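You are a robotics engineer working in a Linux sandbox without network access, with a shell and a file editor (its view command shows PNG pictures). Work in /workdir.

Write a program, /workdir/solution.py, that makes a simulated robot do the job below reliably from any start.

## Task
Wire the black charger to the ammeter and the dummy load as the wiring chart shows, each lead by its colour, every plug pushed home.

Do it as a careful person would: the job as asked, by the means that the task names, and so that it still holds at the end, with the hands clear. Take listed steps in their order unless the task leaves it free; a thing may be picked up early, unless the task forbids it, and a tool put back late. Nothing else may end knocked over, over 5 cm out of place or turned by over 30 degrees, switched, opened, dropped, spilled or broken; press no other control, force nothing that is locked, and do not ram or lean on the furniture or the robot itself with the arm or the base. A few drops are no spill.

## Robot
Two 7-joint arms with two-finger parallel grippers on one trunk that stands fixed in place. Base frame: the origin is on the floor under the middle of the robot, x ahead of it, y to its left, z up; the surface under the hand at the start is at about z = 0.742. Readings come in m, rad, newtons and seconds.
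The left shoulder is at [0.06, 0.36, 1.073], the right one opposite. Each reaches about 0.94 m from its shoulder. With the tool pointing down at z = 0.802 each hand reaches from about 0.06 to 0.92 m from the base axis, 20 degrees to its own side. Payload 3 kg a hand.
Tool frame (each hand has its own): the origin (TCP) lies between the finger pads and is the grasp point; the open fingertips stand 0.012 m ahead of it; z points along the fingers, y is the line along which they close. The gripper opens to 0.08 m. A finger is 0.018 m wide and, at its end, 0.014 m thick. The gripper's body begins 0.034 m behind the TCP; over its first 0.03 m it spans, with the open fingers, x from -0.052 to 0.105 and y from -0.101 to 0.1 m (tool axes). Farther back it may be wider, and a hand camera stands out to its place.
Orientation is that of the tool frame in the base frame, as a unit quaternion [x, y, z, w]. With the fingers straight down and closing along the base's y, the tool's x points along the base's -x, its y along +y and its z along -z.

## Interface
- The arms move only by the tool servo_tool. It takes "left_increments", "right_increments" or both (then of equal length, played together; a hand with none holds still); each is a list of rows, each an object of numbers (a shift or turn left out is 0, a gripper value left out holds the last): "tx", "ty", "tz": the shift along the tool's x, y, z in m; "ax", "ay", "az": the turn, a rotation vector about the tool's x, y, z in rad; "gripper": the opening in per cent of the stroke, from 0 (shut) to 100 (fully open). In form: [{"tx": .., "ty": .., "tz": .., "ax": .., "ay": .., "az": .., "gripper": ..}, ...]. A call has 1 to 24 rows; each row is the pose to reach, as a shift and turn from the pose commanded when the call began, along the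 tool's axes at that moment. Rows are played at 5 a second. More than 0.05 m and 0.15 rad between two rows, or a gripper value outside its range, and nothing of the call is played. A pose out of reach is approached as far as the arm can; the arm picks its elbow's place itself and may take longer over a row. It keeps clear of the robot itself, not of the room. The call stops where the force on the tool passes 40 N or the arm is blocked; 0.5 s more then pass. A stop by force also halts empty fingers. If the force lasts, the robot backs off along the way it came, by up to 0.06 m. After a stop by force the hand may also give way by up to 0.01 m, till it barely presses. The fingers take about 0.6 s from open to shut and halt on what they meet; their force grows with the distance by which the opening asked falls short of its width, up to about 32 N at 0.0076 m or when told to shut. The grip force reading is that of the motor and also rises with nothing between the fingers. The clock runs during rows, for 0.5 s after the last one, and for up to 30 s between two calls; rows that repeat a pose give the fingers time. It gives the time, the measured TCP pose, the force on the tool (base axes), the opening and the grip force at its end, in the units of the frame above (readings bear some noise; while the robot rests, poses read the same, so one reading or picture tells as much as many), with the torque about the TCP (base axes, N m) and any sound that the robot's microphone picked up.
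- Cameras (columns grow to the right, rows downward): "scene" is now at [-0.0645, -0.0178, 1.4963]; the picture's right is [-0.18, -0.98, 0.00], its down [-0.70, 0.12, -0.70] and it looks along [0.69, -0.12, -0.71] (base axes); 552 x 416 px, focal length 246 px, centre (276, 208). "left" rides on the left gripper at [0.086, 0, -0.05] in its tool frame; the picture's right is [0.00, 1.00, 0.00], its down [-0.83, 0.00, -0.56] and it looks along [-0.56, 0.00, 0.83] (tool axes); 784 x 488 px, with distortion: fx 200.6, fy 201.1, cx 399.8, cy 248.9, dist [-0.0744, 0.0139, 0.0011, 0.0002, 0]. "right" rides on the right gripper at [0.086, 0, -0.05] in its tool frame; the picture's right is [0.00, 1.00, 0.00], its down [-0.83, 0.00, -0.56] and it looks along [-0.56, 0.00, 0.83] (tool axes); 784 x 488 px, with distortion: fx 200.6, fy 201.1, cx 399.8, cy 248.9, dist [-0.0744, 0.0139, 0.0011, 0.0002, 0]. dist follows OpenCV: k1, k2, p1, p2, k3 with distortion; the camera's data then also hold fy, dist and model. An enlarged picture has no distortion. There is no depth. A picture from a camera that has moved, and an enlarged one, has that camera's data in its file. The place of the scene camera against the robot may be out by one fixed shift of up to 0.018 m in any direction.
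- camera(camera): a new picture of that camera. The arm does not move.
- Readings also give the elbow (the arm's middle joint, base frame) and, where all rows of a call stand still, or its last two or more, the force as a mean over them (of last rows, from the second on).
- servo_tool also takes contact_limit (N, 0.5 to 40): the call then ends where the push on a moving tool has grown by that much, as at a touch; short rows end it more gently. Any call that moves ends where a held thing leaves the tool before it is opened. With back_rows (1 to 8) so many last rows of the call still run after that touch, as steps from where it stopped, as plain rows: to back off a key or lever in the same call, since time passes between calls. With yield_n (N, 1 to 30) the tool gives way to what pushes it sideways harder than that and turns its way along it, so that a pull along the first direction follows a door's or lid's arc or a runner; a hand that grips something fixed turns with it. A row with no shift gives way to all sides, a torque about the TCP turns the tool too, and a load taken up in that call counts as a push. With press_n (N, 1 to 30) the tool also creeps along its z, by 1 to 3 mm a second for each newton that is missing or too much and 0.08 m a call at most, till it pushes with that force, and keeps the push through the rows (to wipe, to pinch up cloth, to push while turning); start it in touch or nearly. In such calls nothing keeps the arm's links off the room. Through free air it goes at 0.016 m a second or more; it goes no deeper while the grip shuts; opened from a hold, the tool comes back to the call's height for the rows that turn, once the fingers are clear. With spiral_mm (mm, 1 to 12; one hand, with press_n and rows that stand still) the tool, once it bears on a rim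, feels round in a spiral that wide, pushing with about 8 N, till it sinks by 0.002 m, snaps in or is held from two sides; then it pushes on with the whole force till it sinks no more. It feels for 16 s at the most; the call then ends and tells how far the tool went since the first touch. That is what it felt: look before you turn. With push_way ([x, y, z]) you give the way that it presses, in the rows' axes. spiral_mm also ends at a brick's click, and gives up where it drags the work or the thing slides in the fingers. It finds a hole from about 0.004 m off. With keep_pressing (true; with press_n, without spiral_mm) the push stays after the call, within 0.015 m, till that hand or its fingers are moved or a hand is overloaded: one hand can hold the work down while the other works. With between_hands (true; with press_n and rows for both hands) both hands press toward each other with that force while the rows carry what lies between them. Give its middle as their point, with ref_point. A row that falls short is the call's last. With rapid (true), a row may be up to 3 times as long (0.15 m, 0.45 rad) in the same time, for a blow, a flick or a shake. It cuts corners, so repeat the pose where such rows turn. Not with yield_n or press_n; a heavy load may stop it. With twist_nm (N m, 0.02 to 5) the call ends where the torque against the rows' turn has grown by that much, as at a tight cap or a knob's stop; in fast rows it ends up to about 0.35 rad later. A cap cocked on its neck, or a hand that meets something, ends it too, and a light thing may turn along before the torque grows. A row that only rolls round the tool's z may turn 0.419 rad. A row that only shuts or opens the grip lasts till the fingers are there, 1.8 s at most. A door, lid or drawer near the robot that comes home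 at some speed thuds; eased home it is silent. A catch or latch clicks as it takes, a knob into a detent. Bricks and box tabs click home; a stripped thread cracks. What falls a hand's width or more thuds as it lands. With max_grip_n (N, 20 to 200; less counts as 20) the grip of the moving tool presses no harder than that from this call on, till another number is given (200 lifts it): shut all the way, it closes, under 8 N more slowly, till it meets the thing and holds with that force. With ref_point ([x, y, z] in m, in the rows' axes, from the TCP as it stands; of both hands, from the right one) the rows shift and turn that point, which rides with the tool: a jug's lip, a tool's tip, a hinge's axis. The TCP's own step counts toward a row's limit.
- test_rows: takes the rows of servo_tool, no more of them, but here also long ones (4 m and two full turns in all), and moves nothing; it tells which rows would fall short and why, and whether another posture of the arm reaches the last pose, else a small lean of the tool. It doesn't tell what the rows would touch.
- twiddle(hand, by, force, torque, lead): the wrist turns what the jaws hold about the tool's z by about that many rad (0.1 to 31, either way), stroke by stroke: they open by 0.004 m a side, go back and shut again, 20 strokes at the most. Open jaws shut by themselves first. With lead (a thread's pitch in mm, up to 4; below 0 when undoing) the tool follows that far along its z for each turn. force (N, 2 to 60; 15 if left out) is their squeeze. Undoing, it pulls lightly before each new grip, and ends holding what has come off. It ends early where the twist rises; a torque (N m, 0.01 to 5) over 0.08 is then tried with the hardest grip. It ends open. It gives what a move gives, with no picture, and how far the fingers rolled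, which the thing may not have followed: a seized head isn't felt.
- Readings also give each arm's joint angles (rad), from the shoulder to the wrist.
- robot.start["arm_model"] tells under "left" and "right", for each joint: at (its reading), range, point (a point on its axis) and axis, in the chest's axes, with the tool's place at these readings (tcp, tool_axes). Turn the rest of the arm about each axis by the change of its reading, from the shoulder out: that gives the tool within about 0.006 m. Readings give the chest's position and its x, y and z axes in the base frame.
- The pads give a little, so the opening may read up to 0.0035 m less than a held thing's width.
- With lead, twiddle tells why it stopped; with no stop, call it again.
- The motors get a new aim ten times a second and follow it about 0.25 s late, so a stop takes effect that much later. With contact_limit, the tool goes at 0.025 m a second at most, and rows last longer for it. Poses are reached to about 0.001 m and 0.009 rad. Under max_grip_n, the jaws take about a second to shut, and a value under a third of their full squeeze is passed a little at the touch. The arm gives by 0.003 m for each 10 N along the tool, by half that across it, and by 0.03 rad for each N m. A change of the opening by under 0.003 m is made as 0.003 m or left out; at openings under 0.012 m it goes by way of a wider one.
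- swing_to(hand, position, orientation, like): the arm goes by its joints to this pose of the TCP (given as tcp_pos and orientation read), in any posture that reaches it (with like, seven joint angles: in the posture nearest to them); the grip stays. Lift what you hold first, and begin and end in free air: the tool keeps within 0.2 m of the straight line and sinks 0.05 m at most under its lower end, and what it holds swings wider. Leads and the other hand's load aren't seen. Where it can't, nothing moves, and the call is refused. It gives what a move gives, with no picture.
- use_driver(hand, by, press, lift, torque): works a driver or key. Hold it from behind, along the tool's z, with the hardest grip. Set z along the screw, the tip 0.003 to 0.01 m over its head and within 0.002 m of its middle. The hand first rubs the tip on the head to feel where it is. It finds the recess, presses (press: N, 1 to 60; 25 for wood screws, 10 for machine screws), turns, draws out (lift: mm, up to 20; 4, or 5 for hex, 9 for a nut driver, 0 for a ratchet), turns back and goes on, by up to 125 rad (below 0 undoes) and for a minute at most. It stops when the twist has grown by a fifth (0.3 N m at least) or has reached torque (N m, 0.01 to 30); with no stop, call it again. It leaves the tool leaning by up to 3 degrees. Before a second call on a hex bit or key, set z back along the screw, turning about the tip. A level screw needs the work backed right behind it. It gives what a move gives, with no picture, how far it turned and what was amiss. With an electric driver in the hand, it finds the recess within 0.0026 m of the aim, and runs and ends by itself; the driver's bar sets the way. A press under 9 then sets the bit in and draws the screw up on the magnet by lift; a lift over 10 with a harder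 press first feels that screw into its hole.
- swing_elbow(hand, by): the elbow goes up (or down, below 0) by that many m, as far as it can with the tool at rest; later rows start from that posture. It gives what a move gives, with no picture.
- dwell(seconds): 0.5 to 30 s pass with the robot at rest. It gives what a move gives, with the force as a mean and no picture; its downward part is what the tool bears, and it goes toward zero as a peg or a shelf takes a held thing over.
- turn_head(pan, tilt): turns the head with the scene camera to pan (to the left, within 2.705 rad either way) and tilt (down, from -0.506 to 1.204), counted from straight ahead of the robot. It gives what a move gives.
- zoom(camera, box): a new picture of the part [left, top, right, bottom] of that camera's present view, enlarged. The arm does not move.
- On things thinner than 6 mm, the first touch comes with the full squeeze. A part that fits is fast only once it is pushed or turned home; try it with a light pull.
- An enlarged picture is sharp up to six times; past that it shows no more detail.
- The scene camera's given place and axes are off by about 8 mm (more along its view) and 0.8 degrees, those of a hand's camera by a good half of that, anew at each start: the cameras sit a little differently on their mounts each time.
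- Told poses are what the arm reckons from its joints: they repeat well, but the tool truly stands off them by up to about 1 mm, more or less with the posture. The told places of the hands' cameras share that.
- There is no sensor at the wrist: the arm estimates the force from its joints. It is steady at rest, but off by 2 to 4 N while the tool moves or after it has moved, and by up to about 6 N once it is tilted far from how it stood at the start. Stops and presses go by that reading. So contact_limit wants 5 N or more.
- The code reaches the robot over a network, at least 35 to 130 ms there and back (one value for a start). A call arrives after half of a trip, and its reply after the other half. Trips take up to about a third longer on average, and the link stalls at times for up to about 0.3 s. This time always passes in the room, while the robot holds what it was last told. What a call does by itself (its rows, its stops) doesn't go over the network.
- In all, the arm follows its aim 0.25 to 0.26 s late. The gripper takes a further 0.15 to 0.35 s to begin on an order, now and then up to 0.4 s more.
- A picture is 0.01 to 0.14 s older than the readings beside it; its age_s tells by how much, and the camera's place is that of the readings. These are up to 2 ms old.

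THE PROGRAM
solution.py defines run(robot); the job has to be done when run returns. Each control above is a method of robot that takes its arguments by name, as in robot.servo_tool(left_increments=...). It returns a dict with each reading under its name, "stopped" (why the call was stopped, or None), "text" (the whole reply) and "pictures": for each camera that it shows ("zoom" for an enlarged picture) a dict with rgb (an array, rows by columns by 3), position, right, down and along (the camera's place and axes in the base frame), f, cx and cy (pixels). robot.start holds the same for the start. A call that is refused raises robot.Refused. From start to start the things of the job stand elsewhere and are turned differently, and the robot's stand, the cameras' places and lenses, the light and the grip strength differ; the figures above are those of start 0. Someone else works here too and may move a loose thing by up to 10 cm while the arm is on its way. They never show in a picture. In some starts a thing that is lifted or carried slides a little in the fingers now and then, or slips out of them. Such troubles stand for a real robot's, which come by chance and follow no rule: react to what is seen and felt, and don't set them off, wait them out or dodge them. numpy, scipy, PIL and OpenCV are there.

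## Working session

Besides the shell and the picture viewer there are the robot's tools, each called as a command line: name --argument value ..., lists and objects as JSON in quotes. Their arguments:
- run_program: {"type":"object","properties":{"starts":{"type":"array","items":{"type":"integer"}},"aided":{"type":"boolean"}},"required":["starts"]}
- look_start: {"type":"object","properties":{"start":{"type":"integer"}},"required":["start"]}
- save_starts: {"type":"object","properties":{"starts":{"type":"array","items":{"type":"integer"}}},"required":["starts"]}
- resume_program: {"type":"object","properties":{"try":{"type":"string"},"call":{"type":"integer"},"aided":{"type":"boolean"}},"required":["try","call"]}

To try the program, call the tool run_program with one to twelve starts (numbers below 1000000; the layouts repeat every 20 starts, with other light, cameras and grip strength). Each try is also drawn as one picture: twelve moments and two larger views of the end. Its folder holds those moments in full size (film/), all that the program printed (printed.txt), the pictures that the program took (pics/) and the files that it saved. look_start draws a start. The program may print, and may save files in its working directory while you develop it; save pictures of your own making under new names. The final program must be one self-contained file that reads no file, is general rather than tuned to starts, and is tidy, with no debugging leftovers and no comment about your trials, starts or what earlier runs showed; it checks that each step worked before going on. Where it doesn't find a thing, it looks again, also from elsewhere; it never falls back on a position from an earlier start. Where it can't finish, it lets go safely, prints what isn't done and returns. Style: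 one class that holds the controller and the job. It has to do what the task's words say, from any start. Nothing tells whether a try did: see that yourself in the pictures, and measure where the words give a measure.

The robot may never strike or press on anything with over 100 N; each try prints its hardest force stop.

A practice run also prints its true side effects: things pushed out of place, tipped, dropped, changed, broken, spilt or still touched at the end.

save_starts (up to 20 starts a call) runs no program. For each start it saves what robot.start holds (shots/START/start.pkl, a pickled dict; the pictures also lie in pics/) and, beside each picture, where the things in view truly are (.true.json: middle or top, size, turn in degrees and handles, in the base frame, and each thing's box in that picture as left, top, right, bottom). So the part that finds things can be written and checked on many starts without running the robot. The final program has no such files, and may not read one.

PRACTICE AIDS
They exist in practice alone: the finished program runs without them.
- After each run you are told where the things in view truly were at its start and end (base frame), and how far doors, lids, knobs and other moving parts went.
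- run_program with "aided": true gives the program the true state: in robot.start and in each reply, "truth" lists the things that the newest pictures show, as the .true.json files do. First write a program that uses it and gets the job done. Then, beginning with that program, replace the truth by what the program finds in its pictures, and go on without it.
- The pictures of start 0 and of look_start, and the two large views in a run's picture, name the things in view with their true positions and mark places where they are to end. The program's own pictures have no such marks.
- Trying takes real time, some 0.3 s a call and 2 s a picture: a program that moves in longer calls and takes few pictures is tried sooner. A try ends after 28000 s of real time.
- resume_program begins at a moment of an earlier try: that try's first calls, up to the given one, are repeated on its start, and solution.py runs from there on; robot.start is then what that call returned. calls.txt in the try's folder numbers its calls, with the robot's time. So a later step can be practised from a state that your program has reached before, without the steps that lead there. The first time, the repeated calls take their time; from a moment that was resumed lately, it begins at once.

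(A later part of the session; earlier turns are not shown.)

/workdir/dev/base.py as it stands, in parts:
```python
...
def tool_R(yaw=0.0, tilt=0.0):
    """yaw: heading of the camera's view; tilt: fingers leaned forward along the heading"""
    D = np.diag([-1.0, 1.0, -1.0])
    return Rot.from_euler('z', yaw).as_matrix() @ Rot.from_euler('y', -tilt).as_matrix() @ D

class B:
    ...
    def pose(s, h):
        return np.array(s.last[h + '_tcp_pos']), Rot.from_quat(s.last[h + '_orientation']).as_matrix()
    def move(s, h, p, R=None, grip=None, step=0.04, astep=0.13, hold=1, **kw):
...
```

View /workdir/runs/003_start1/film.png

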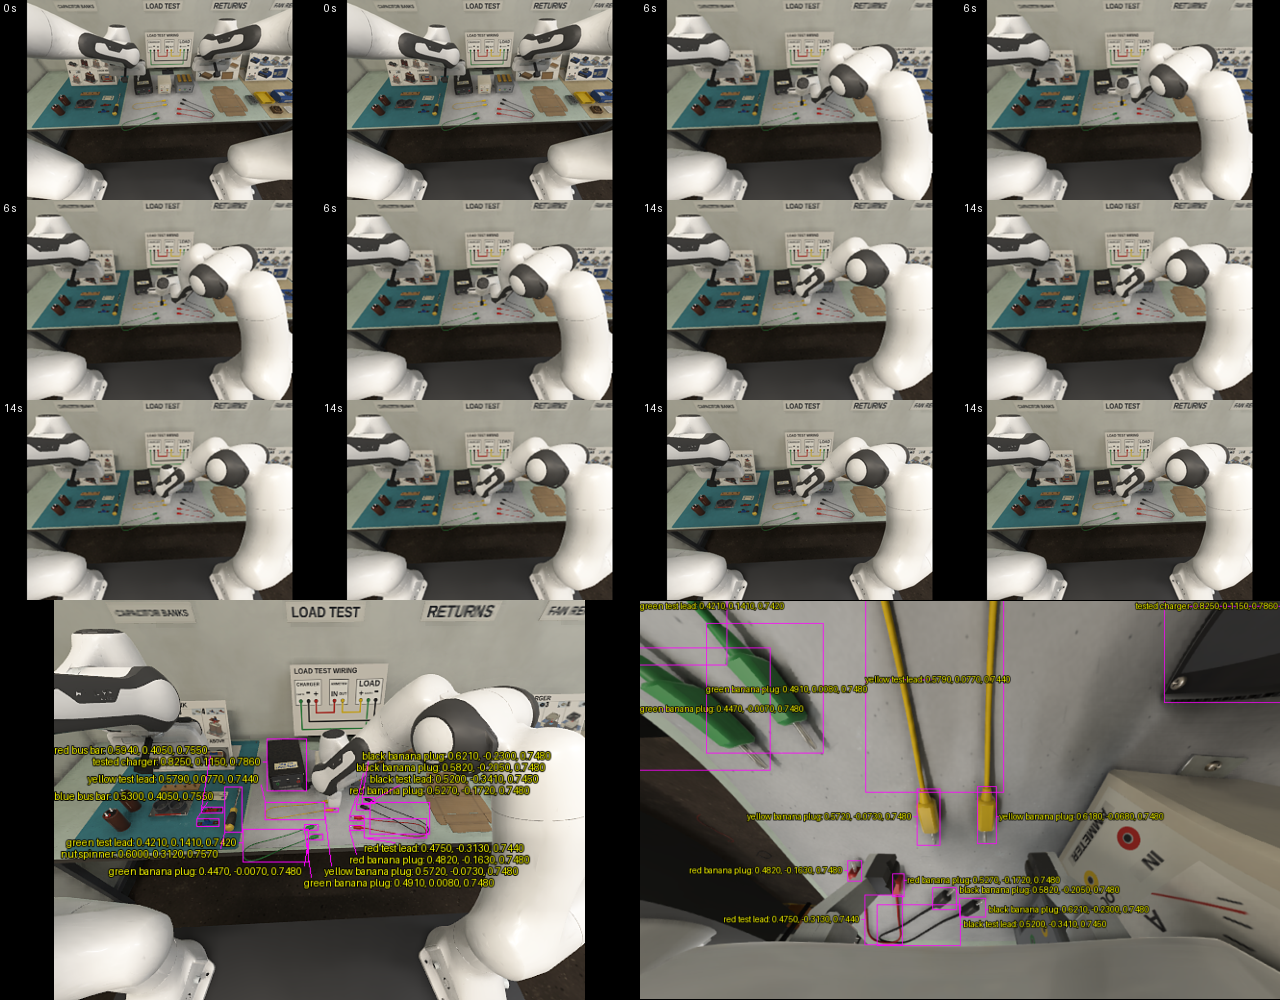

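```bash
cd /workdir/runs/003_start1/pics; cat > /workdir/dev/sheet.py <<'E'
import sys,cv2,numpy as np
out=sys.argv[1]; cols=int(sys.argv[2]); W=int(sys.argv[3])
ims=[]
for f in sys.argv[4:]:
    im=cv2.imread(f); s=W/im.shape[1]
    im=cv2.resize(im,None,fx=s,fy=s,interpolation=cv2.INTER_AREA if s<1 else cv2.INTER_CUBIC)
    cv2.putText(im,f.split('/')[-1][:-4],(3,14),0,0.5,(255,0,255),1); ims.append(im)
H=max(i.shape[0] for i in ims); rows=(len(ims)+cols-1)//cols
S=np.zeros((rows*H,cols*W,3),np.uint8)
for k,i in enumerate(ims): S[k//cols*H:k//cols*H+i.shape[0],k%cols*W:k%cols*W+i.shape[1]]=i[:,:W]
cv2.imwrite(out,S)
E
python3 /workdir/dev/sheet.py /workdir/pics/s.png 2 784 001_zoom.png 002_zoom.png 008_right.png 009_zoom.png 012_zoom.png 015_zoom.png; python3 -c "
import cv2,glob
for f in sorted(glob.glob('*zoom.png')): print(f,cv2.imread(f).shape, open(f[:-3]+'json').read())"
```

```text
001_zoom.png (416, 552, 3) {"position": [-0.066, -0.0045, 1.4921], "right": [-0.0453, -0.999, 0.0], "down": [-0.7394, 0.0335, -0.6725], "along": [0.6718, -0.0305, -0.7401], "f": 867.4, "cx": 262.2, "cy": 304.6, "age_s": 0.074}
002_zoom.png (416, 552, 3) {"position": [-0.066, -0.0045, 1.4921], "right": [-0.0453, -0.999, 0.0], "down": [-0.7394, 0.0335, -0.6725], "along": [0.6718, -0.0305, -0.7401], "f": 1045.9, "cx": 197.0, "cy": 657.3, "age_s": 0.091}
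009_zoom.png (488, 784, 3) {"position": [0.5402, -0.0401, 0.8129], "right": [0.0049, 1.0, -0.0024], "down": [0.3603, 0.0005, 0.9329], "along": [0.9329, -0.0055, -0.3603], "f": 625.7, "cx": 391.4, "cy": 421.7, "age_s": 0.075}
012_zoom.png (488, 784, 3) {"position": [0.5406, 0.0902, 0.8134], "right": [-0.0017, 1.0, -0.0044], "down": [0.3633, 0.0047, 0.9316], "along": [0.9316, 0.0, -0.3633], "f": 489.2, "cx": 391.7, "cy": 347.7, "age_s": 0.101}
015_zoom.png (488, 784, 3) {"position": [0.5412, -0.1899, 0.8137], "right": [-0.0011, 1.0, -0.0032], "down": [0.3653, 0.0034, 0.9309], "along": [0.9309, -0.0002, -0.3653], "f": 489.2, "cx": 391.7, "cy": 347.7, "age_s": 0.082}
019_zoom.png (488, 784, 3) {"position": [0.5935, 0.0163, 0.8518], "right": [0.9975, 0.0702, 0.0029], "down": [0.0565, -0.8251, 0.5622], "along": [0.0418, -0.5606, -0.827], "f": 633.7, "cx": 391.3, "cy": 323.7, "age_s": 0.086}
```

View /workdir/pics/s.png

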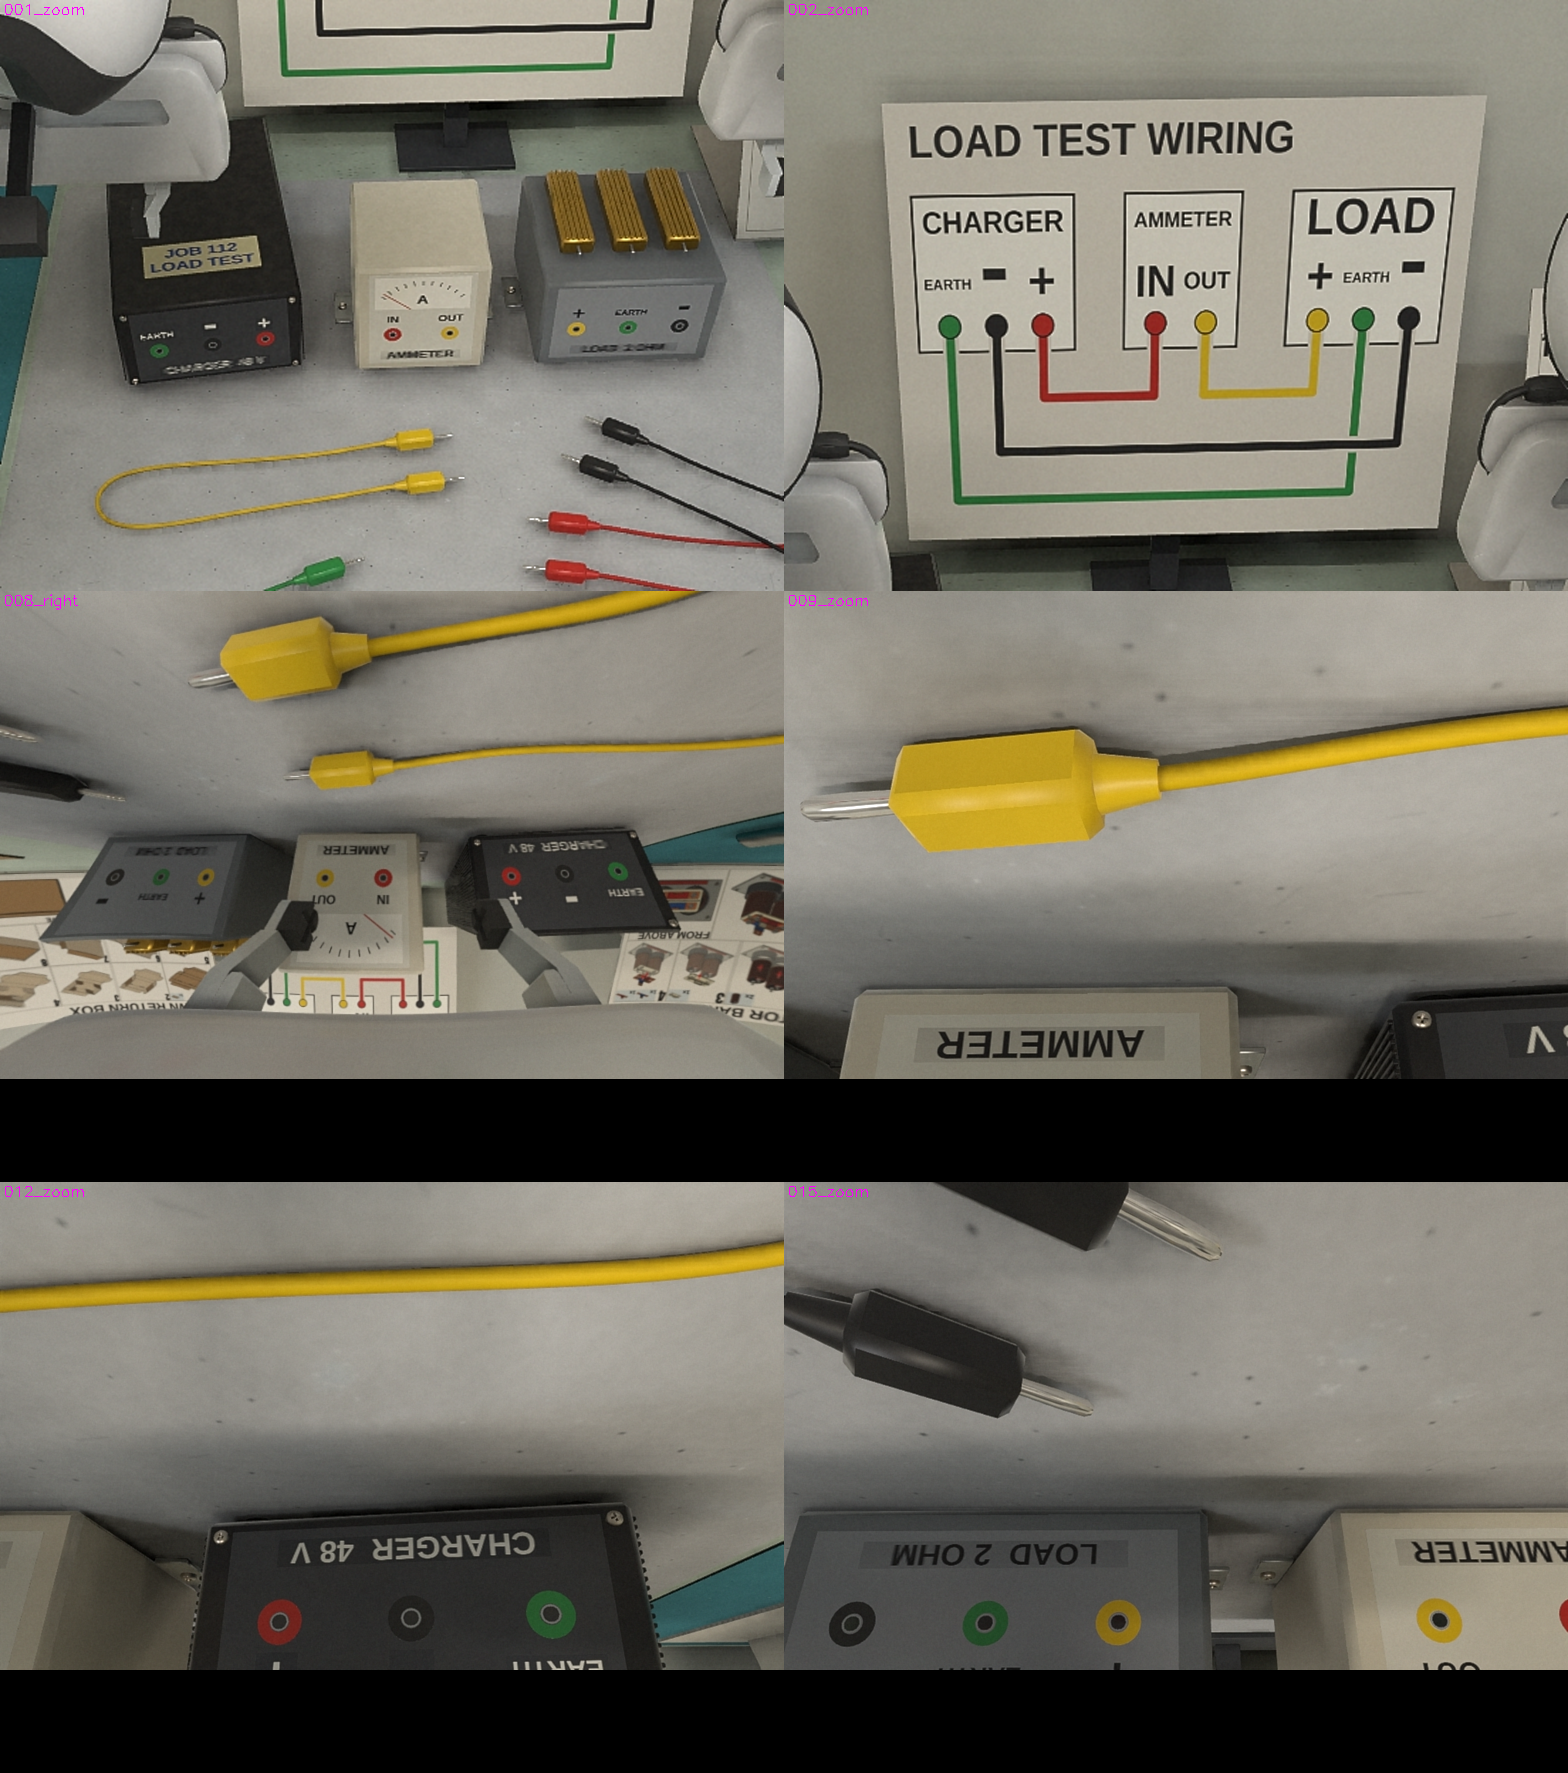

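```bash
cd /workdir; cat > dev/cam.py <<'E'
import numpy as np, cv2, json
def load(path):
    d=json.load(open(path+'.json'))
    for k in ('position','right','down','along','dist'):
        if k in d: d[k]=np.array(d[k],float)
    d['rgb']=cv2.imread(path+'.png')[...,::-1].copy(); return d
def KD(c): return np.array([[c['f'],0,c['cx']],[0,c.get('fy',c['f']),c['cy']],[0,0,1.]]), np.array(c.get('dist',np.zeros(5)),float)
def RR(c): return np.stack([c['right'],c['down'],c['along']],1)
def ray(c,uv):
    K,D=KD(c); n=cv2.undistortPointsIter(np.array(uv,float).reshape(-1,1,2),K,D,None,None,(3,50,1e-9)).reshape(-1,2)
    d=np.c_[n,np.ones(len(n))]@RR(c).T; return np.squeeze(d/np.linalg.norm(d,axis=1,keepdims=True))
def proj(c,P):
    K,D=KD(c); q=(np.array(P,float).reshape(-1,3)-c['position'])@RR(c)
    return np.squeeze(cv2.projectPoints(q,np.zeros(3),np.zeros(3),K,D)[0])
def onz(c,uv,z):
    d=ray(c,uv); return c['position']+d*((z-c['position'][2])/d[...,2:3])
def tri(obs):
    A=np.zeros((3,3));b=np.zeros(3)
    for c,uv in obs:
        d=ray(c,uv);M=np.eye(3)-np.outer(d,d);A+=M;b+=M@c['position']
    p=np.linalg.solve(A,b); return p,[np.round(proj(c,p)-uv,1) for c,uv in obs]
E
cd runs/003_start1/pics; python3 /workdir/dev/sheet.py /workdir/pics/s.png 2 784 005_right.png 011_right.png 014_right.png 019_zoom.png
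PYTHONPATH=/workdir/dev python3 -c "
from cam import *
from scipy import ndimage as ni
np.set_printoptions(precision=4,suppress=True)
for n in ['005_right','008_right','011_right','014_right']:
    c=load(n); h=cv2.cvtColor(c['rgb'],cv2.COLOR_RGB2HSV)
    for nm,m in dict(r=(h[...,0]<8)|(h[...,0]>170),y=(h[...,0]>18)&(h[...,0]<32),g=(h[...,0]>55)&(h[...,0]<80)).items():
        m=ni.binary_fill_holes(m&(h[...,1]>120)&(h[...,2]>40)); k,l,st,ce=cv2.connectedComponentsWithStats(m.astype(np.uint8))
        print(n,nm,[(ce[i].round(1).tolist(),int(st[i,2]),int(st[i,3])) for i in range(1,k) if 30<st[i,4]<900 and st[i,4]>.55*st[i,2]*st[i,3] and .5<st[i,2]/st[i,3]<2 and ce[i,1]<330])
"
```

```text
Traceback (most recent call last):
  File "<string>", line 2, in <module>
    from cam import *
  File "/workdir/dev/cam.py", line 1, in <module>
    import numpy as np, cv2, json
ModuleNotFoundError: No module named 'cv2'
```

View /workdir/pics/s.png

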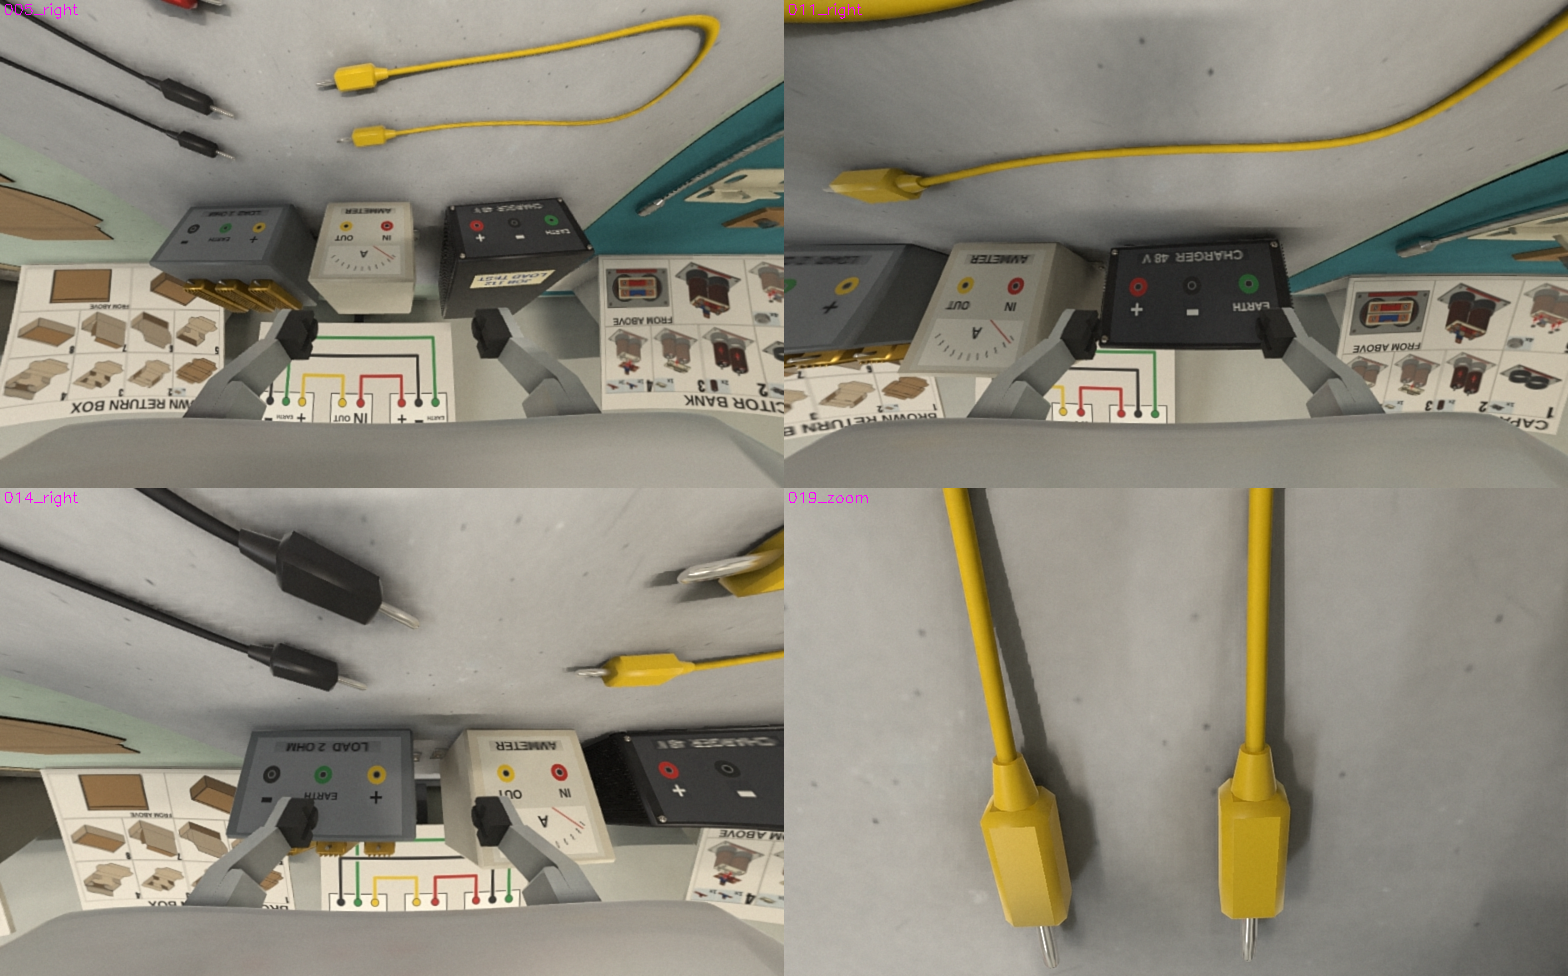

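```bash
cd /workdir/runs/003_start1/pics; echo $PYTHONPATH; PYTHONPATH=$PYTHONPATH:/workdir/dev python3 -c "
from cam import *
np.set_printoptions(precision=4,suppress=True)
from scipy import ndimage as ni
C={n:load(n+'_right') for n in ['005','008','011','014']}
def cen(c,uv,r=14):
    h=cv2.cvtColor(c['rgb'],cv2.COLOR_RGB2HSV); u,v=map(int,uv)
    m=ni.binary_fill_holes(h[v-r:v+r+1,u-r:u+r+1,1]>110); l,k=ni.label(m); y,x=ni.center_of_mass(l==l[r,r]); return np.array([u-r+x,v-r+y])
S=dict(cE={'005':(551,219),'008':(618,280),'011':(464,284)},cP={'005':(476,225),'008':(511,285),'011':(353,286),'014':(668,282)},
 IN={'005':(387,226),'008':(383,287),'011':(232,285),'014':(559,284)},OUT={'005':(346,226),'008':(325,287),'011':(181,285),'014':(505,285)},
 lP={'005':(259,228),'008':(206,286),'011':(63,286),'014':(376,286)},lE={'005':(225,228),'008':(161,286),'014':(323,286)})
for k,o in S.items(): print(k,*tri([(C[n],cen(C[n],uv)) for n,uv in o.items()]))
print('cM',*tri([(C['005'],(515,222)),(C['008'],(565,283)),(C['011'],(408,285))]))
print('lM',*tri([(C['005'],(193,229)),(C['008'],(114,286)),(C['014'],(271,286))]))
print('amm top',*tri([(C['005'],(415,278)),(C['011'],(250,376)),(C['014'],(616,375))]))
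print('amm top',*tri([(C['005'],(310,277)),(C['011'],(118,372))]))
print('load top',*tri([(C['005'],(150,263)),(C['014'],(227,348))]))
print('load top',*tri([(C['005'],(261,265)),(C['014'],(416,351))]))
z=load('019_zoom')
for nm,uv in dict(tail=(1255-784,746-488),rear=(1254-784,795-488),front=(1251-784,912-488),tip=(1248-784,961-488)).items(): print(nm,onz(z,uv,.748))
z=load('009_zoom')
for nm,uv in dict(tail=(1160-784,776-591),rear=(1090-784,785-591),front=(895-784,801-591),tip=(801-784,806-591),c1=(1300-784,745-591),c2=(1300-784,770-591)).items(): print(nm,onz(z,uv,.748))
"
```

```text
cE [0.692  0.1386 0.7811] [array([0.4, 1.1]), array([1.4, 0.1]), array([-1.5, -1.7])]
cP [0.7041 0.0518 0.7812] [array([0.5, 0.6]), array([ 0.1, -0.3]), array([-0.8, -2. ]), array([0.2, 1.2])]
IN [ 0.7037 -0.0552  0.7825] [array([0.7, 0.4]), array([-0. , -0.2]), array([-0.8, -1.8]), array([-0.2,  1.5])]
OUT [ 0.7032 -0.1031  0.7831] [array([0.8, 0.3]), array([-0.1, -0.1]), array([-0.9, -1.7]), array([-0.4,  1.6])]
lP [ 0.7025 -0.2096  0.7844] [array([1. , 0.1]), array([0.1, 0.1]), array([-1.1, -1.6]), array([-0.7,  1.8])]
lE [ 0.7022 -0.2534  0.7846] [array([ 1.1, -0.4]), array([-0.3, -0.6]), array([-1. ,  1.6])]
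cM [0.6976 0.0959 0.7817] [array([0.1, 1. ]), array([ 1.1, -0.2]), array([-1. , -1.2])]
lM [ 0.7023 -0.2977  0.7851] [array([ 0.8, -0.6]), array([ 0.9, -0.4]), array([-1.3,  1.6])]
amm top [ 0.7064 -0.0239  0.8503] [array([1.2, 2.3]), array([-2.3, -1.5]), array([ 0.1, -1.6])]
amm top [ 0.7047 -0.1295  0.8502] [array([1.4, 2. ]), array([-3.2, -1.9])]
load top [ 0.7046 -0.3247  0.8328] [array([ 1.1, -0.2]), array([-1.2,  0.7])]
load top [ 0.6985 -0.1812  0.834 ] [array([ 4.1, -3.3]), array([-4. ,  6.2])]
tail [ 0.6124 -0.0384  0.748 ]
rear [ 0.6138 -0.0491  0.748 ]
front [ 0.6174 -0.0798  0.748 ]
tip [ 0.6189 -0.0954  0.748 ]
tail [ 0.6127 -0.0429  0.748 ]
rear [ 0.6145 -0.0533  0.748 ]
front [ 0.618  -0.0837  0.748 ]
tip [ 0.6191 -0.0989  0.748 ]
c1 [ 0.6068 -0.0236  0.748 ]
c2 [ 0.6115 -0.0227  0.748 ]
```

```bash
cd /workdir; cat dev/base.py > solution.py; cat >> solution.py <<'E'
def run(robot):
    b = B(robot)
    d = np.radians
    b.move('right', [0.55, -0.12, 0.95], tool_R(0, 0), grip=15)
    b.move('left', [0.55, 0.2, 0.97], tool_R(d(-90), d(55)))
    robot.camera(camera='left'); robot.zoom(camera='left', box=[280, 150, 520, 300])
    b.move('left', [0.45, 0.35, 1.1], tool_R(0, 0))
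    for t in (0, 20, 25, 30, 40):
        b.move('right', [0.53, -0.085, 0.80], tool_R(0, d(t)))
        r = b.move('right', [0.53, -0.085, 0.745], step=0.003, contact_limit=6)
        print('TABLE', t, r['right_tcp_pos'][2] - 0.742, r['right_force'], r['right_moment'])
        b.move('right', [0.53, -0.085, 0.80], tool_R(0, d(t)))
    for y in (-0.16, -0.09, -0.25):
      for t in (0, 20, 30):
        b.move('right', [0.63, y, 0.80], tool_R(0, d(t)))
        b.move('right', [0.64, y, 0.789], tool_R(0, d(t)))
        r = b.move('right', [0.70, y, 0.789], step=0.003, contact_limit=6)
        print('FRONT', y, t, 0.703 - r['right_tcp_pos'][0], r['right_force'], r['right_moment'])
        b.move('right', [0.63, y, 0.80], tool_R(0, d(t)))
E
```

```text
(no output)
```

run_program --starts '[1]'

```text
start 1: the program ran to its end; ended at 104 s after 56 calls; force stops 0; side effects: none; picture: runs/004_start1/film.png
truly, at the start (base frame, m): red test lead middle [0.475, -0.313, 0.744]; red banana plug middle [0.482, -0.163, 0.748], turned -92.0 degrees; red banana plug middle [0.527, -0.172, 0.748], turned -70.0 degrees; black test lead middle [0.52, -0.341, 0.745]; black banana plug middle [0.582, -0.205, 0.748], turned -39.0 degrees; black banana plug middle [0.621, -0.23, 0.748], turned -105.0 degrees; yellow test lead middle [0.579, 0.077, 0.744]; yellow banana plug middle [0.572, -0.073, 0.748], turned -83.0 degrees; yellow banana plug middle [0.618, -0.068, 0.748], turned -84.0 degrees; green test lead middle [0.421, 0.141, 0.742]; green banana plug middle [0.447, -0.007, 0.748], turned -65.0 degrees; green banana plug middle [0.491, 0.008, 0.748], turned -2.0 degrees; nut spinner middle [0.6, 0.312, 0.757], turned 0.0 degrees; brown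 return box left front ear middle [0.507, -0.5, 0.741], turned to -0.0 degrees (shut 90.0, open 0.0); brown return box left side middle [0.576, -0.499, 0.741], turned to 0.0 degrees (shut 90.0, open 0.0); tested charger middle [0.825, 0.115, 0.786], turned -83.0 degrees
truly, at the end (base frame, m): red test lead middle [0.475, -0.313, 0.744]; red banana plug middle [0.482, -0.163, 0.748], turned -92.0 degrees; red banana plug middle [0.527, -0.172, 0.748], turned -70.0 degrees; black test lead middle [0.52, -0.341, 0.745]; black banana plug middle [0.582, -0.205, 0.748], turned -39.0 degrees; black banana plug middle [0.621, -0.23, 0.748], turned -105.0 degrees; yellow test lead middle [0.579, 0.077, 0.744]; yellow banana plug middle [0.572, -0.073, 0.748], turned -83.0 degrees; yellow banana plug middle [0.618, -0.068, 0.748], turned -84.0 degrees; green test lead middle [0.421, 0.141, 0.742]; green banana plug middle [0.447, -0.007, 0.748], turned -65.0 degrees; green banana plug middle [0.491, 0.008, 0.748], turned -2.0 degrees; brown return box left back ear middle [0.643, -0.5, 0.741], turned to 0.0 degrees (shut 90.0, open 0.0); brown return box left side middle [0.576, -0.499, 0.741], turned to 0.0 degrees (shut 90.0, open 0.0); brown return box left lid wing middle [0.709, -0.51, 0.741], turned to 0.0 degrees (shut 90.0, open 0.0); brown return box left front ear middle [0.507, -0.5, 0.741], turned to -0.0 degrees (shut 90.0, open 0.0)
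truly, parts that move: brown return box left front ear turns from 90 (shut) to 0 (open) degrees: -0 at the start, -0 to -0 on the way, -0 at the end; brown return box left side turns from 90 (shut) to 0 (open) degrees: 0 at the start, 0 to 0 on the way, 0 at the end; brown return box left back ear turns from 90 (shut) to 0 (open) degrees: 0 at the start, 0 to 0 on the way, 0 at the end; brown return box left lid wing turns from 90 (shut) to 0 (open) degrees: 0 at the start, 0 to 0 on the way, 0 at the end
): the force on the tool changed by as much as was asked; the commanded pose now lies on the row's line, as far along as the tool got
right at [ 0.6822 -0.0894  0.7884] err [-0.0178  0.0006 -0.0006] rot 0.0039 F [-2.3, -2.2, -0.1] w 0.0122 t 81.8
FRONT -0.09 30 0.02079999999999993 [-2.3, -2.2, -0.1] [0.08, -0.23, 0.1]
right at [ 0.6301 -0.0905  0.8007] err [ 0.0001 -0.0005  0.0007] rot 0.0026 F [-1.0, -1.5, -0.2] w 0.0122 t 83.0
right at [ 0.6291 -0.2499  0.7998] err [-0.0009  0.0001 -0.0002] rot 0.0092 F [-1.6, -0.9, -0.1] w 0.0122 t 84.7
right at [ 0.6404 -0.2513  0.7885] err [ 0.0004 -0.0013 -0.0005] rot 0.0087 F [-0.3, -0.2, -0.4] w 0.0122 t 85.7
STOP stopped in row 6 (right hand): the force on the tool changed by as much as was asked; the commanded pose now lies on the row's line, as far along as the tool got
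right at [ 0.6529 -0.25    0.7889] err [-0.0471  0.     -0.0001] rot 0.002 F [-1.7, -0.5, 0.1] w 0.0122 t 87.4
FRONT -0.25 0 0.05009999999999992 [-1.7, -0.5, 0.1] [0.09, 0.01, -0.01]
right at [ 0.6301 -0.2502  0.7995] err [ 0.0001 -0.0002 -0.0005] rot 0.006 F [0.1, 0.2, -0.4] w 0.0122 t 88.4
right at [ 0.6299 -0.2498  0.8003] err [-0.0001  0.0002  0.0003] rot 0.0052 F [0.4, -3.0, 1.4] w 0.0122 t 89.7
right at [ 0.6398 -0.2506  0.7893] err [-0.0002 -0.0006  0.0003] rot 0.0052 F [-2.0, -1.9, -1.5] w 0.0122 t 90.7
STOP stopped in row 21 (right hand): the force on the tool changed by as much as was asked; the commanded pose now lies on the row's line, as far along as the tool got
right at [ 0.6924 -0.2492  0.7882] err [-0.0076  0.0008 -0.0008] rot 0.0 F [-1.4, 0.2, -1.0] w 0.0122 t 95.4
FRONT -0.25 20 0.010599999999999943 [-1.4, 0.2, -1.0] [-0.11, -0.15, 0.09]
right at [ 0.6303 -0.2502  0.8   ] err [ 0.0003 -0.0002  0.    ] rot 0.0031 F [-2.2, 0.9, -0.7] w 0.0122 t 96.5
right at [ 0.63   -0.2505  0.8004] err [ 0.     -0.0005  0.0004] rot 0.0045 F [-1.3, -2.9, -1.3] w 0.0122 t 97.8
right at [ 0.6393 -0.25    0.789 ] err [-0.0007  0.      0.    ] rot 0.0069 F [-2.5, -1.0, -0.3] w 0.0122 t 98.7
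STOP stopped in row 20 (right hand): the force on the tool changed by as much as was asked; the commanded pose now lies on the row's line, as far along as the tool got
right at [ 0.6911 -0.2496  0.7891] err [-0.0089  0.0004  0.0001] rot 0.0 F [-4.8, -1.3, -1.6] w 0.0122 t 103.2
FRONT -0.25 30 0.01189999999999991 [-4.8, -1.3, -1.6] [0.09, -0.53, -0.01]
right at [ 0.6297 -0.2502  0.7994] err [-0.0003 -0.0002 -0.0006] rot 0.0043 F [-2.3, -2.2, 0.5] w 0.0122 t 104.4
```

```bash
cd /workdir/runs/004_start1; grep -E "TABLE|FRONT" printed.txt; ls pics; cd pics;  python3 /workdir/dev/sheet.py /workdir/pics/s.png 2 784 *left.png *zoom.png
```

```text
TABLE 0 0.0121 [-0.5, 0.0, -0.7] [0.04, 0.05, -0.02]
TABLE 20 0.014800000000000035 [-0.4, -1.8, 0.3] [0.11, 0.03, 0.22]
TABLE 25 0.015100000000000002 [-1.9, -3.1, -2.0] [0.22, -0.21, 0.19]
TABLE 30 0.01529999999999998 [-2.6, -1.7, 0.6] [0.14, -0.26, 0.15]
TABLE 40 0.02290000000000003 [-2.0, -3.6, -0.2] [0.34, -0.01, 0.27]
FRONT -0.16 0 0.01639999999999997 [-2.6, -0.7, 0.3] [-0.06, -0.02, -0.1]
FRONT -0.16 20 0.010299999999999976 [-4.6, -0.3, -0.2] [-0.05, -0.4, 0.03]
FRONT -0.16 30 0.011799999999999922 [-2.7, -2.5, -0.3] [0.21, -0.28, 0.22]
FRONT -0.09 0 0.049699999999999966 [-1.4, -0.7, -1.8] [0.19, -0.02, -0.07]
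FRONT -0.09 20 0.031200000000000006 [-2.6, -2.5, -1.2] [0.14, -0.28, 0.15]
FRONT -0.09 30 0.02079999999999993 [-2.3, -2.2, -0.1] [0.08, -0.23, 0.1]
FRONT -0.25 0 0.05009999999999992 [-1.7, -0.5, 0.1] [0.09, 0.01, -0.01]
FRONT -0.25 20 0.010599999999999943 [-1.4, 0.2, -1.0] [-0.11, -0.15, 0.09]
FRONT -0.25 30 0.01189999999999991 [-4.8, -1.3, -1.6] [0.09, -0.53, -0.01]
000_left.json
000_left.png
000_right.json
000_right.png
000_scene.json
000_scene.png
004_left.json
004_left.png
005_zoom.json
005_zoom.png
```

View /workdir/pics/s.png

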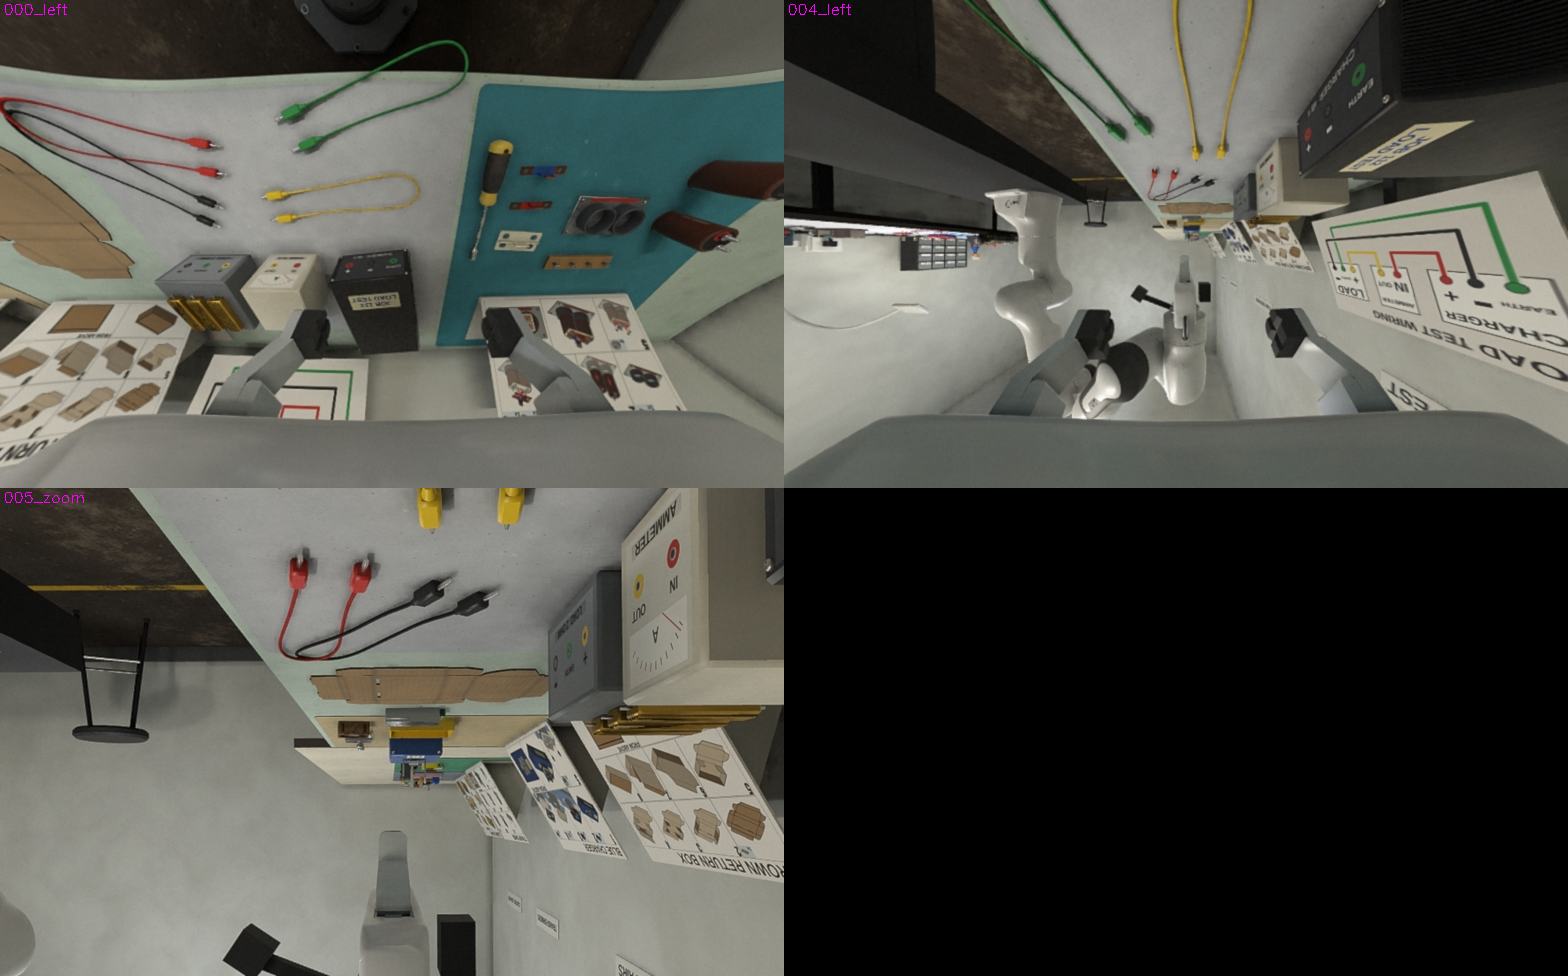

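```bash
cd /workdir; cat >> dev/base.py <<'E'
    def truth(s, col, cam='scene'):
        r = s.r.camera(camera=cam)
        for t in r.get('truth', []):
            if t['name'] in (col + ' banana plug', 'tested charger'): print('   ', t['name'], t['centre'], t.get('yaw'), t.get('tilt'))
    def call(s, h, rows, **kw):
        s.last = s.r.servo_tool(**{h + '_increments': rows}, **kw)
        l = s.last
        print('  call', kw, l[h + '_tcp_pos'], 'F', l[h + '_force'], 'w', l[h + '_gripper_width'], l[h + '_grasp_force'], 't', l['time_s'], l['stopped'], [x for x in l['text'].split('\n') if not x.startswith(('left', 'right', 'chest', 'head', 'time'))])
        return l
E
cat dev/base.py > solution.py; cat >> solution.py <<'E'
def run(robot):
    b = B(robot)
    d = np.radians
    psi = d(-76); u = np.array([np.cos(psi), np.sin(psi), 0])
    c = np.array([0.572, -0.073, 0.748])
    g = c + u * (0.0125 - 0.023); g[2] = 0.758
    R = tool_R(psi, d(30))
    b.move('right', [0.5, -0.42, 0.9], tool_R(d(60), d(30)))
    b.move('left', g + [0, 0, 0.08], R, grip=40); robot.camera(camera='left')
    b.move('left', g + [0, 0, 0.02], R, grip=40)
    b.move('left', g, R, step=0.01); robot.camera(camera='left')
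    b.call('left', [{'gripper': 0}] * 2); b.truth('yellow', 'left'); robot.zoom(camera='left', box=[330, 290, 470, 390])
    b.move('left', g + [0, 0, 0.05], R, step=0.02); b.truth('yellow', 'left'); robot.zoom(camera='left', box=[330, 290, 470, 390]); robot.camera(camera='right')
    R = tool_R(0, d(30))
    S = np.array([0.703, -0.1031, 0.7825])
    T = S + [-0.0385, 0, 0.0095]
    b.move('left', T + [-0.04, 0, 0.02], R, step=0.02); b.truth('yellow', 'left'); robot.camera(camera='scene')
    b.move('right', [0.62, -0.33, 0.80], tool_R(d(75), d(30)))
    b.move('left', T + [-0.004, 0, 0.0], R, step=0.02); b.move('left', T + [-0.004, 0, 0.0], R); b.truth('yellow', 'left'); robot.zoom(camera='left', box=[330, 290, 470, 390])
    robot.camera(camera='right'); robot.zoom(camera='right', box=[330, 270, 470, 370])
    way = (R.T @ [1, 0, 0]).tolist()
    b.call('left', [{}] * 5, press_n=15, spiral_mm=4, push_way=way)
    b.truth('yellow', 'right'); robot.zoom(camera='right', box=[330, 270, 470, 370])
    b.call('left', [{}] * 10, press_n=25, push_way=way)
    b.truth('yellow', 'right'); robot.zoom(camera='right', box=[330, 270, 470, 370])
    b.call('left', [{'gripper': 35}] * 2)
    p, R = b.pose('left')
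    b.move('left', p + [-0.01, 0, 0.06], R); b.truth('yellow', 'left'); robot.camera(camera='right')
E
```

```text
(no output)
```

run_program --starts '[1]' --aided true

```text
start 1: the program ran to its end; ended at 31 s after 33 calls; force stops 0; side effects: none; picture: runs/005_start1/film.png
truly, at the start (base frame, m): red test lead middle [0.475, -0.313, 0.744]; red banana plug middle [0.482, -0.163, 0.748], turned -92.0 degrees; red banana plug middle [0.527, -0.172, 0.748], turned -70.0 degrees; black test lead middle [0.52, -0.341, 0.745]; black banana plug middle [0.582, -0.205, 0.748], turned -39.0 degrees; black banana plug middle [0.621, -0.23, 0.748], turned -105.0 degrees; yellow test lead middle [0.579, 0.077, 0.744]; yellow banana plug middle [0.572, -0.073, 0.748], turned -83.0 degrees; yellow banana plug middle [0.618, -0.068, 0.748], turned -84.0 degrees; green test lead middle [0.421, 0.141, 0.742]; green banana plug middle [0.447, -0.007, 0.748], turned -65.0 degrees; green banana plug middle [0.491, 0.008, 0.748], turned -2.0 degrees; nut spinner middle [0.6, 0.312, 0.757], turned 0.0 degrees; brown return box left front ear middle [0.507, -0.5, 0.741], turned to -0.0 degrees (shut 90.0, open 0.0); brown return box left side middle [0.576, -0.499, 0.741], turned to 0.0 degrees (shut 90.0, open 0.0); tested charger middle [0.825, 0.115, 0.786], turned -83.0 degrees
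truly, at the end (base frame, m): red test lead middle [0.475, -0.313, 0.744]; red banana plug middle [0.482, -0.163, 0.748], turned -92.0 degrees; red banana plug middle [0.527, -0.172, 0.748], turned -70.0 degrees; black test lead middle [0.52, -0.341, 0.745]; black banana plug middle [0.582, -0.205, 0.748], turned -39.0 degrees; black banana plug middle [0.621, -0.23, 0.748], turned -105.0 degrees; yellow test lead middle [0.57, 0.007, 0.752]; yellow banana plug middle [0.693, -0.099, 0.784], turned 102.0 degrees; yellow banana plug middle [0.618, -0.068, 0.748], turned -144.0 degrees; green test lead middle [0.421, 0.141, 0.742]; green banana plug middle [0.447, -0.007, 0.748], turned -65.0 degrees; green banana plug middle [0.491, 0.008, 0.748], turned -2.0 degrees; brown return box left back ear middle [0.643, -0.5, 0.741], turned to 0.0 degrees (shut 90.0, open 0.0); brown return box left side middle [0.576, -0.499, 0.741], turned to 0.0 degrees (shut 90.0, open 0.0); brown return box left lid wing middle [0.709, -0.51, 0.741], turned to 0.0 degrees (shut 90.0, open 0.0); brown return box left front ear middle [0.507, -0.5, 0.741], turned to -0.0 degrees (shut 90.0, open 0.0)
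truly, parts that move: brown return box left front ear turns from 90 (shut) to 0 (open) degrees: -0 at the start, -0 to -0 on the way, -0 at the end; brown return box left side turns from 90 (shut) to 0 (open) degrees: 0 at the start, 0 to 0 on the way, 0 at the end; brown return box left back ear turns from 90 (shut) to 0 (open) degrees: 0 at the start, 0 to 0 on the way, 0 at the end; brown return box front wall turns from 90 (shut) to 0 (open) degrees: -0 at the start, -0 to -0 on the way, -0 at the end; brown return box left lid wing turns from 90 (shut) to 0 (open) degrees: 0 at the start, 0 to 0 on the way, 0 at the end
 0.7586] err [0.0005 0.0003 0.0006] rot 0.008 F [-1.5, -0.2, -0.8] w 0.0317 t 7.8
  call {} [0.5698, -0.0625, 0.7583] F [-1.4, -0.3, -0.3] w 0.0124 30.1 t 9.2 None []
    yellow banana plug [0.572, -0.072, 0.748] -53.0 91
    yellow banana plug [0.618, -0.068, 0.748] -84.0 90
left at [ 0.569  -0.063   0.8084] err [-0.0005 -0.0002  0.0004] rot 0.004 F [-0.7, -0.7, -1.5] w 0.0124 t 10.7
    yellow banana plug [0.572, -0.073, 0.798] -74.0 91
    yellow banana plug [0.618, -0.068, 0.748] -114.0 90
left at [ 0.6252 -0.1028  0.8119] err [ 0.0007  0.0003 -0.0001] rot 0.0022 F [-0.9, -1.0, -1.3] w 0.0124 t 13.8
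    yellow banana plug [0.636, -0.103, 0.802] 8.0 91
    yellow banana plug [0.618, -0.068, 0.748] -165.0 90
right at [ 0.6206 -0.3299  0.7997] err [ 0.0006  0.0001 -0.0003] rot 0.0077 F [-3.0, -2.4, -1.3] w 0.08 t 15.8
left at [ 0.6604 -0.1035  0.7916] err [-0.0001 -0.0004 -0.0004] rot 0.0084 F [-0.8, -0.4, -0.3] w 0.0124 t 17.1
left at [ 0.6604 -0.1029  0.7925] err [-0.0001  0.0002  0.0005] rot 0.003 F [-0.4, -0.5, 0.3] w 0.0124 t 18.0
    yellow banana plug [0.671, -0.103, 0.782] 7.0 91
    yellow banana plug [0.618, -0.068, 0.748] -145.0 90
  call {'press_n': 15, 'spiral_mm': 4, 'push_way': [-0.8660254037844387, 0.0, 0.49999999999999994]} [0.6791, -0.0995, 0.7942] F [-3.0, -0.3, -1.2] w 0.0124 30.0 t 24.7 stopped in row 5 (left hand): it sank and bears again, or is held from two sides; the commanded pose is now the measured one ['the left tool went since the first touch: [0.0129, 0.0041, 0.0021]', 'stopped in row 5 (left hand): it sank and bears again, or is held from two sides; the commanded pose is now the measured one']
    yellow banana plug [0.689, -0.099, 0.784] 122.0 89
    yellow banana plug [0.618, -0.068, 0.748] -144.0 90
    tested charger [0.825, 0.115, 0.786] -83.0 0
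  call {'press_n': 25, 'push_way': [-0.8660254037844387, 0.0, 0.49999999999999994]} [0.6834, -0.1, 0.7939] F [-25.5, 4.8, 3.9] w 0.0124 29.9 t 27.4 None ['heard: snap']
    yellow banana plug [0.693, -0.099, 0.784] 115.0 89
    yellow banana plug [0.618, -0.068, 0.748] -145.0 90
    tested charger [0.825, 0.115, 0.786] -83.0 0
  call {} [0.6833, -0.0999, 0.7939] F [-1.2, -1.4, -0.2] w 0.0283 0.1 t 29.6 None []
left at [ 0.681  -0.0996  0.8539] err [ 0.0077  0.0003 -0.    ] rot 0.0122 F [-0.2, -1.5, -0.3] w 0.0283 t 30.8
    yellow banana plug [0.693, -0.099, 0.784] 102.0 90
    yellow banana plug [0.618, -0.068, 0.748] -144.0 90
    tested charger [0.825, 0.115, 0.786] -83.0 0
```

```bash
cd /workdir/runs/005_start1/pics; ls *.png | tr '\n' ' '; python3 /workdir/dev/sheet.py /workdir/pics/s.png 3 600 $(ls *.png | grep -v 000_ | grep -v scene)
```

```text
000_left.png 000_right.png 000_scene.png 004_left.png 007_left.png 009_left.png 010_zoom.png 013_left.png 014_zoom.png 015_right.png 017_left.png 018_scene.png 022_left.png 023_zoom.png 024_right.png 025_zoom.png 028_right.png 029_zoom.png 031_right.png 032_zoom.png 036_left.png 037_right.png 
```

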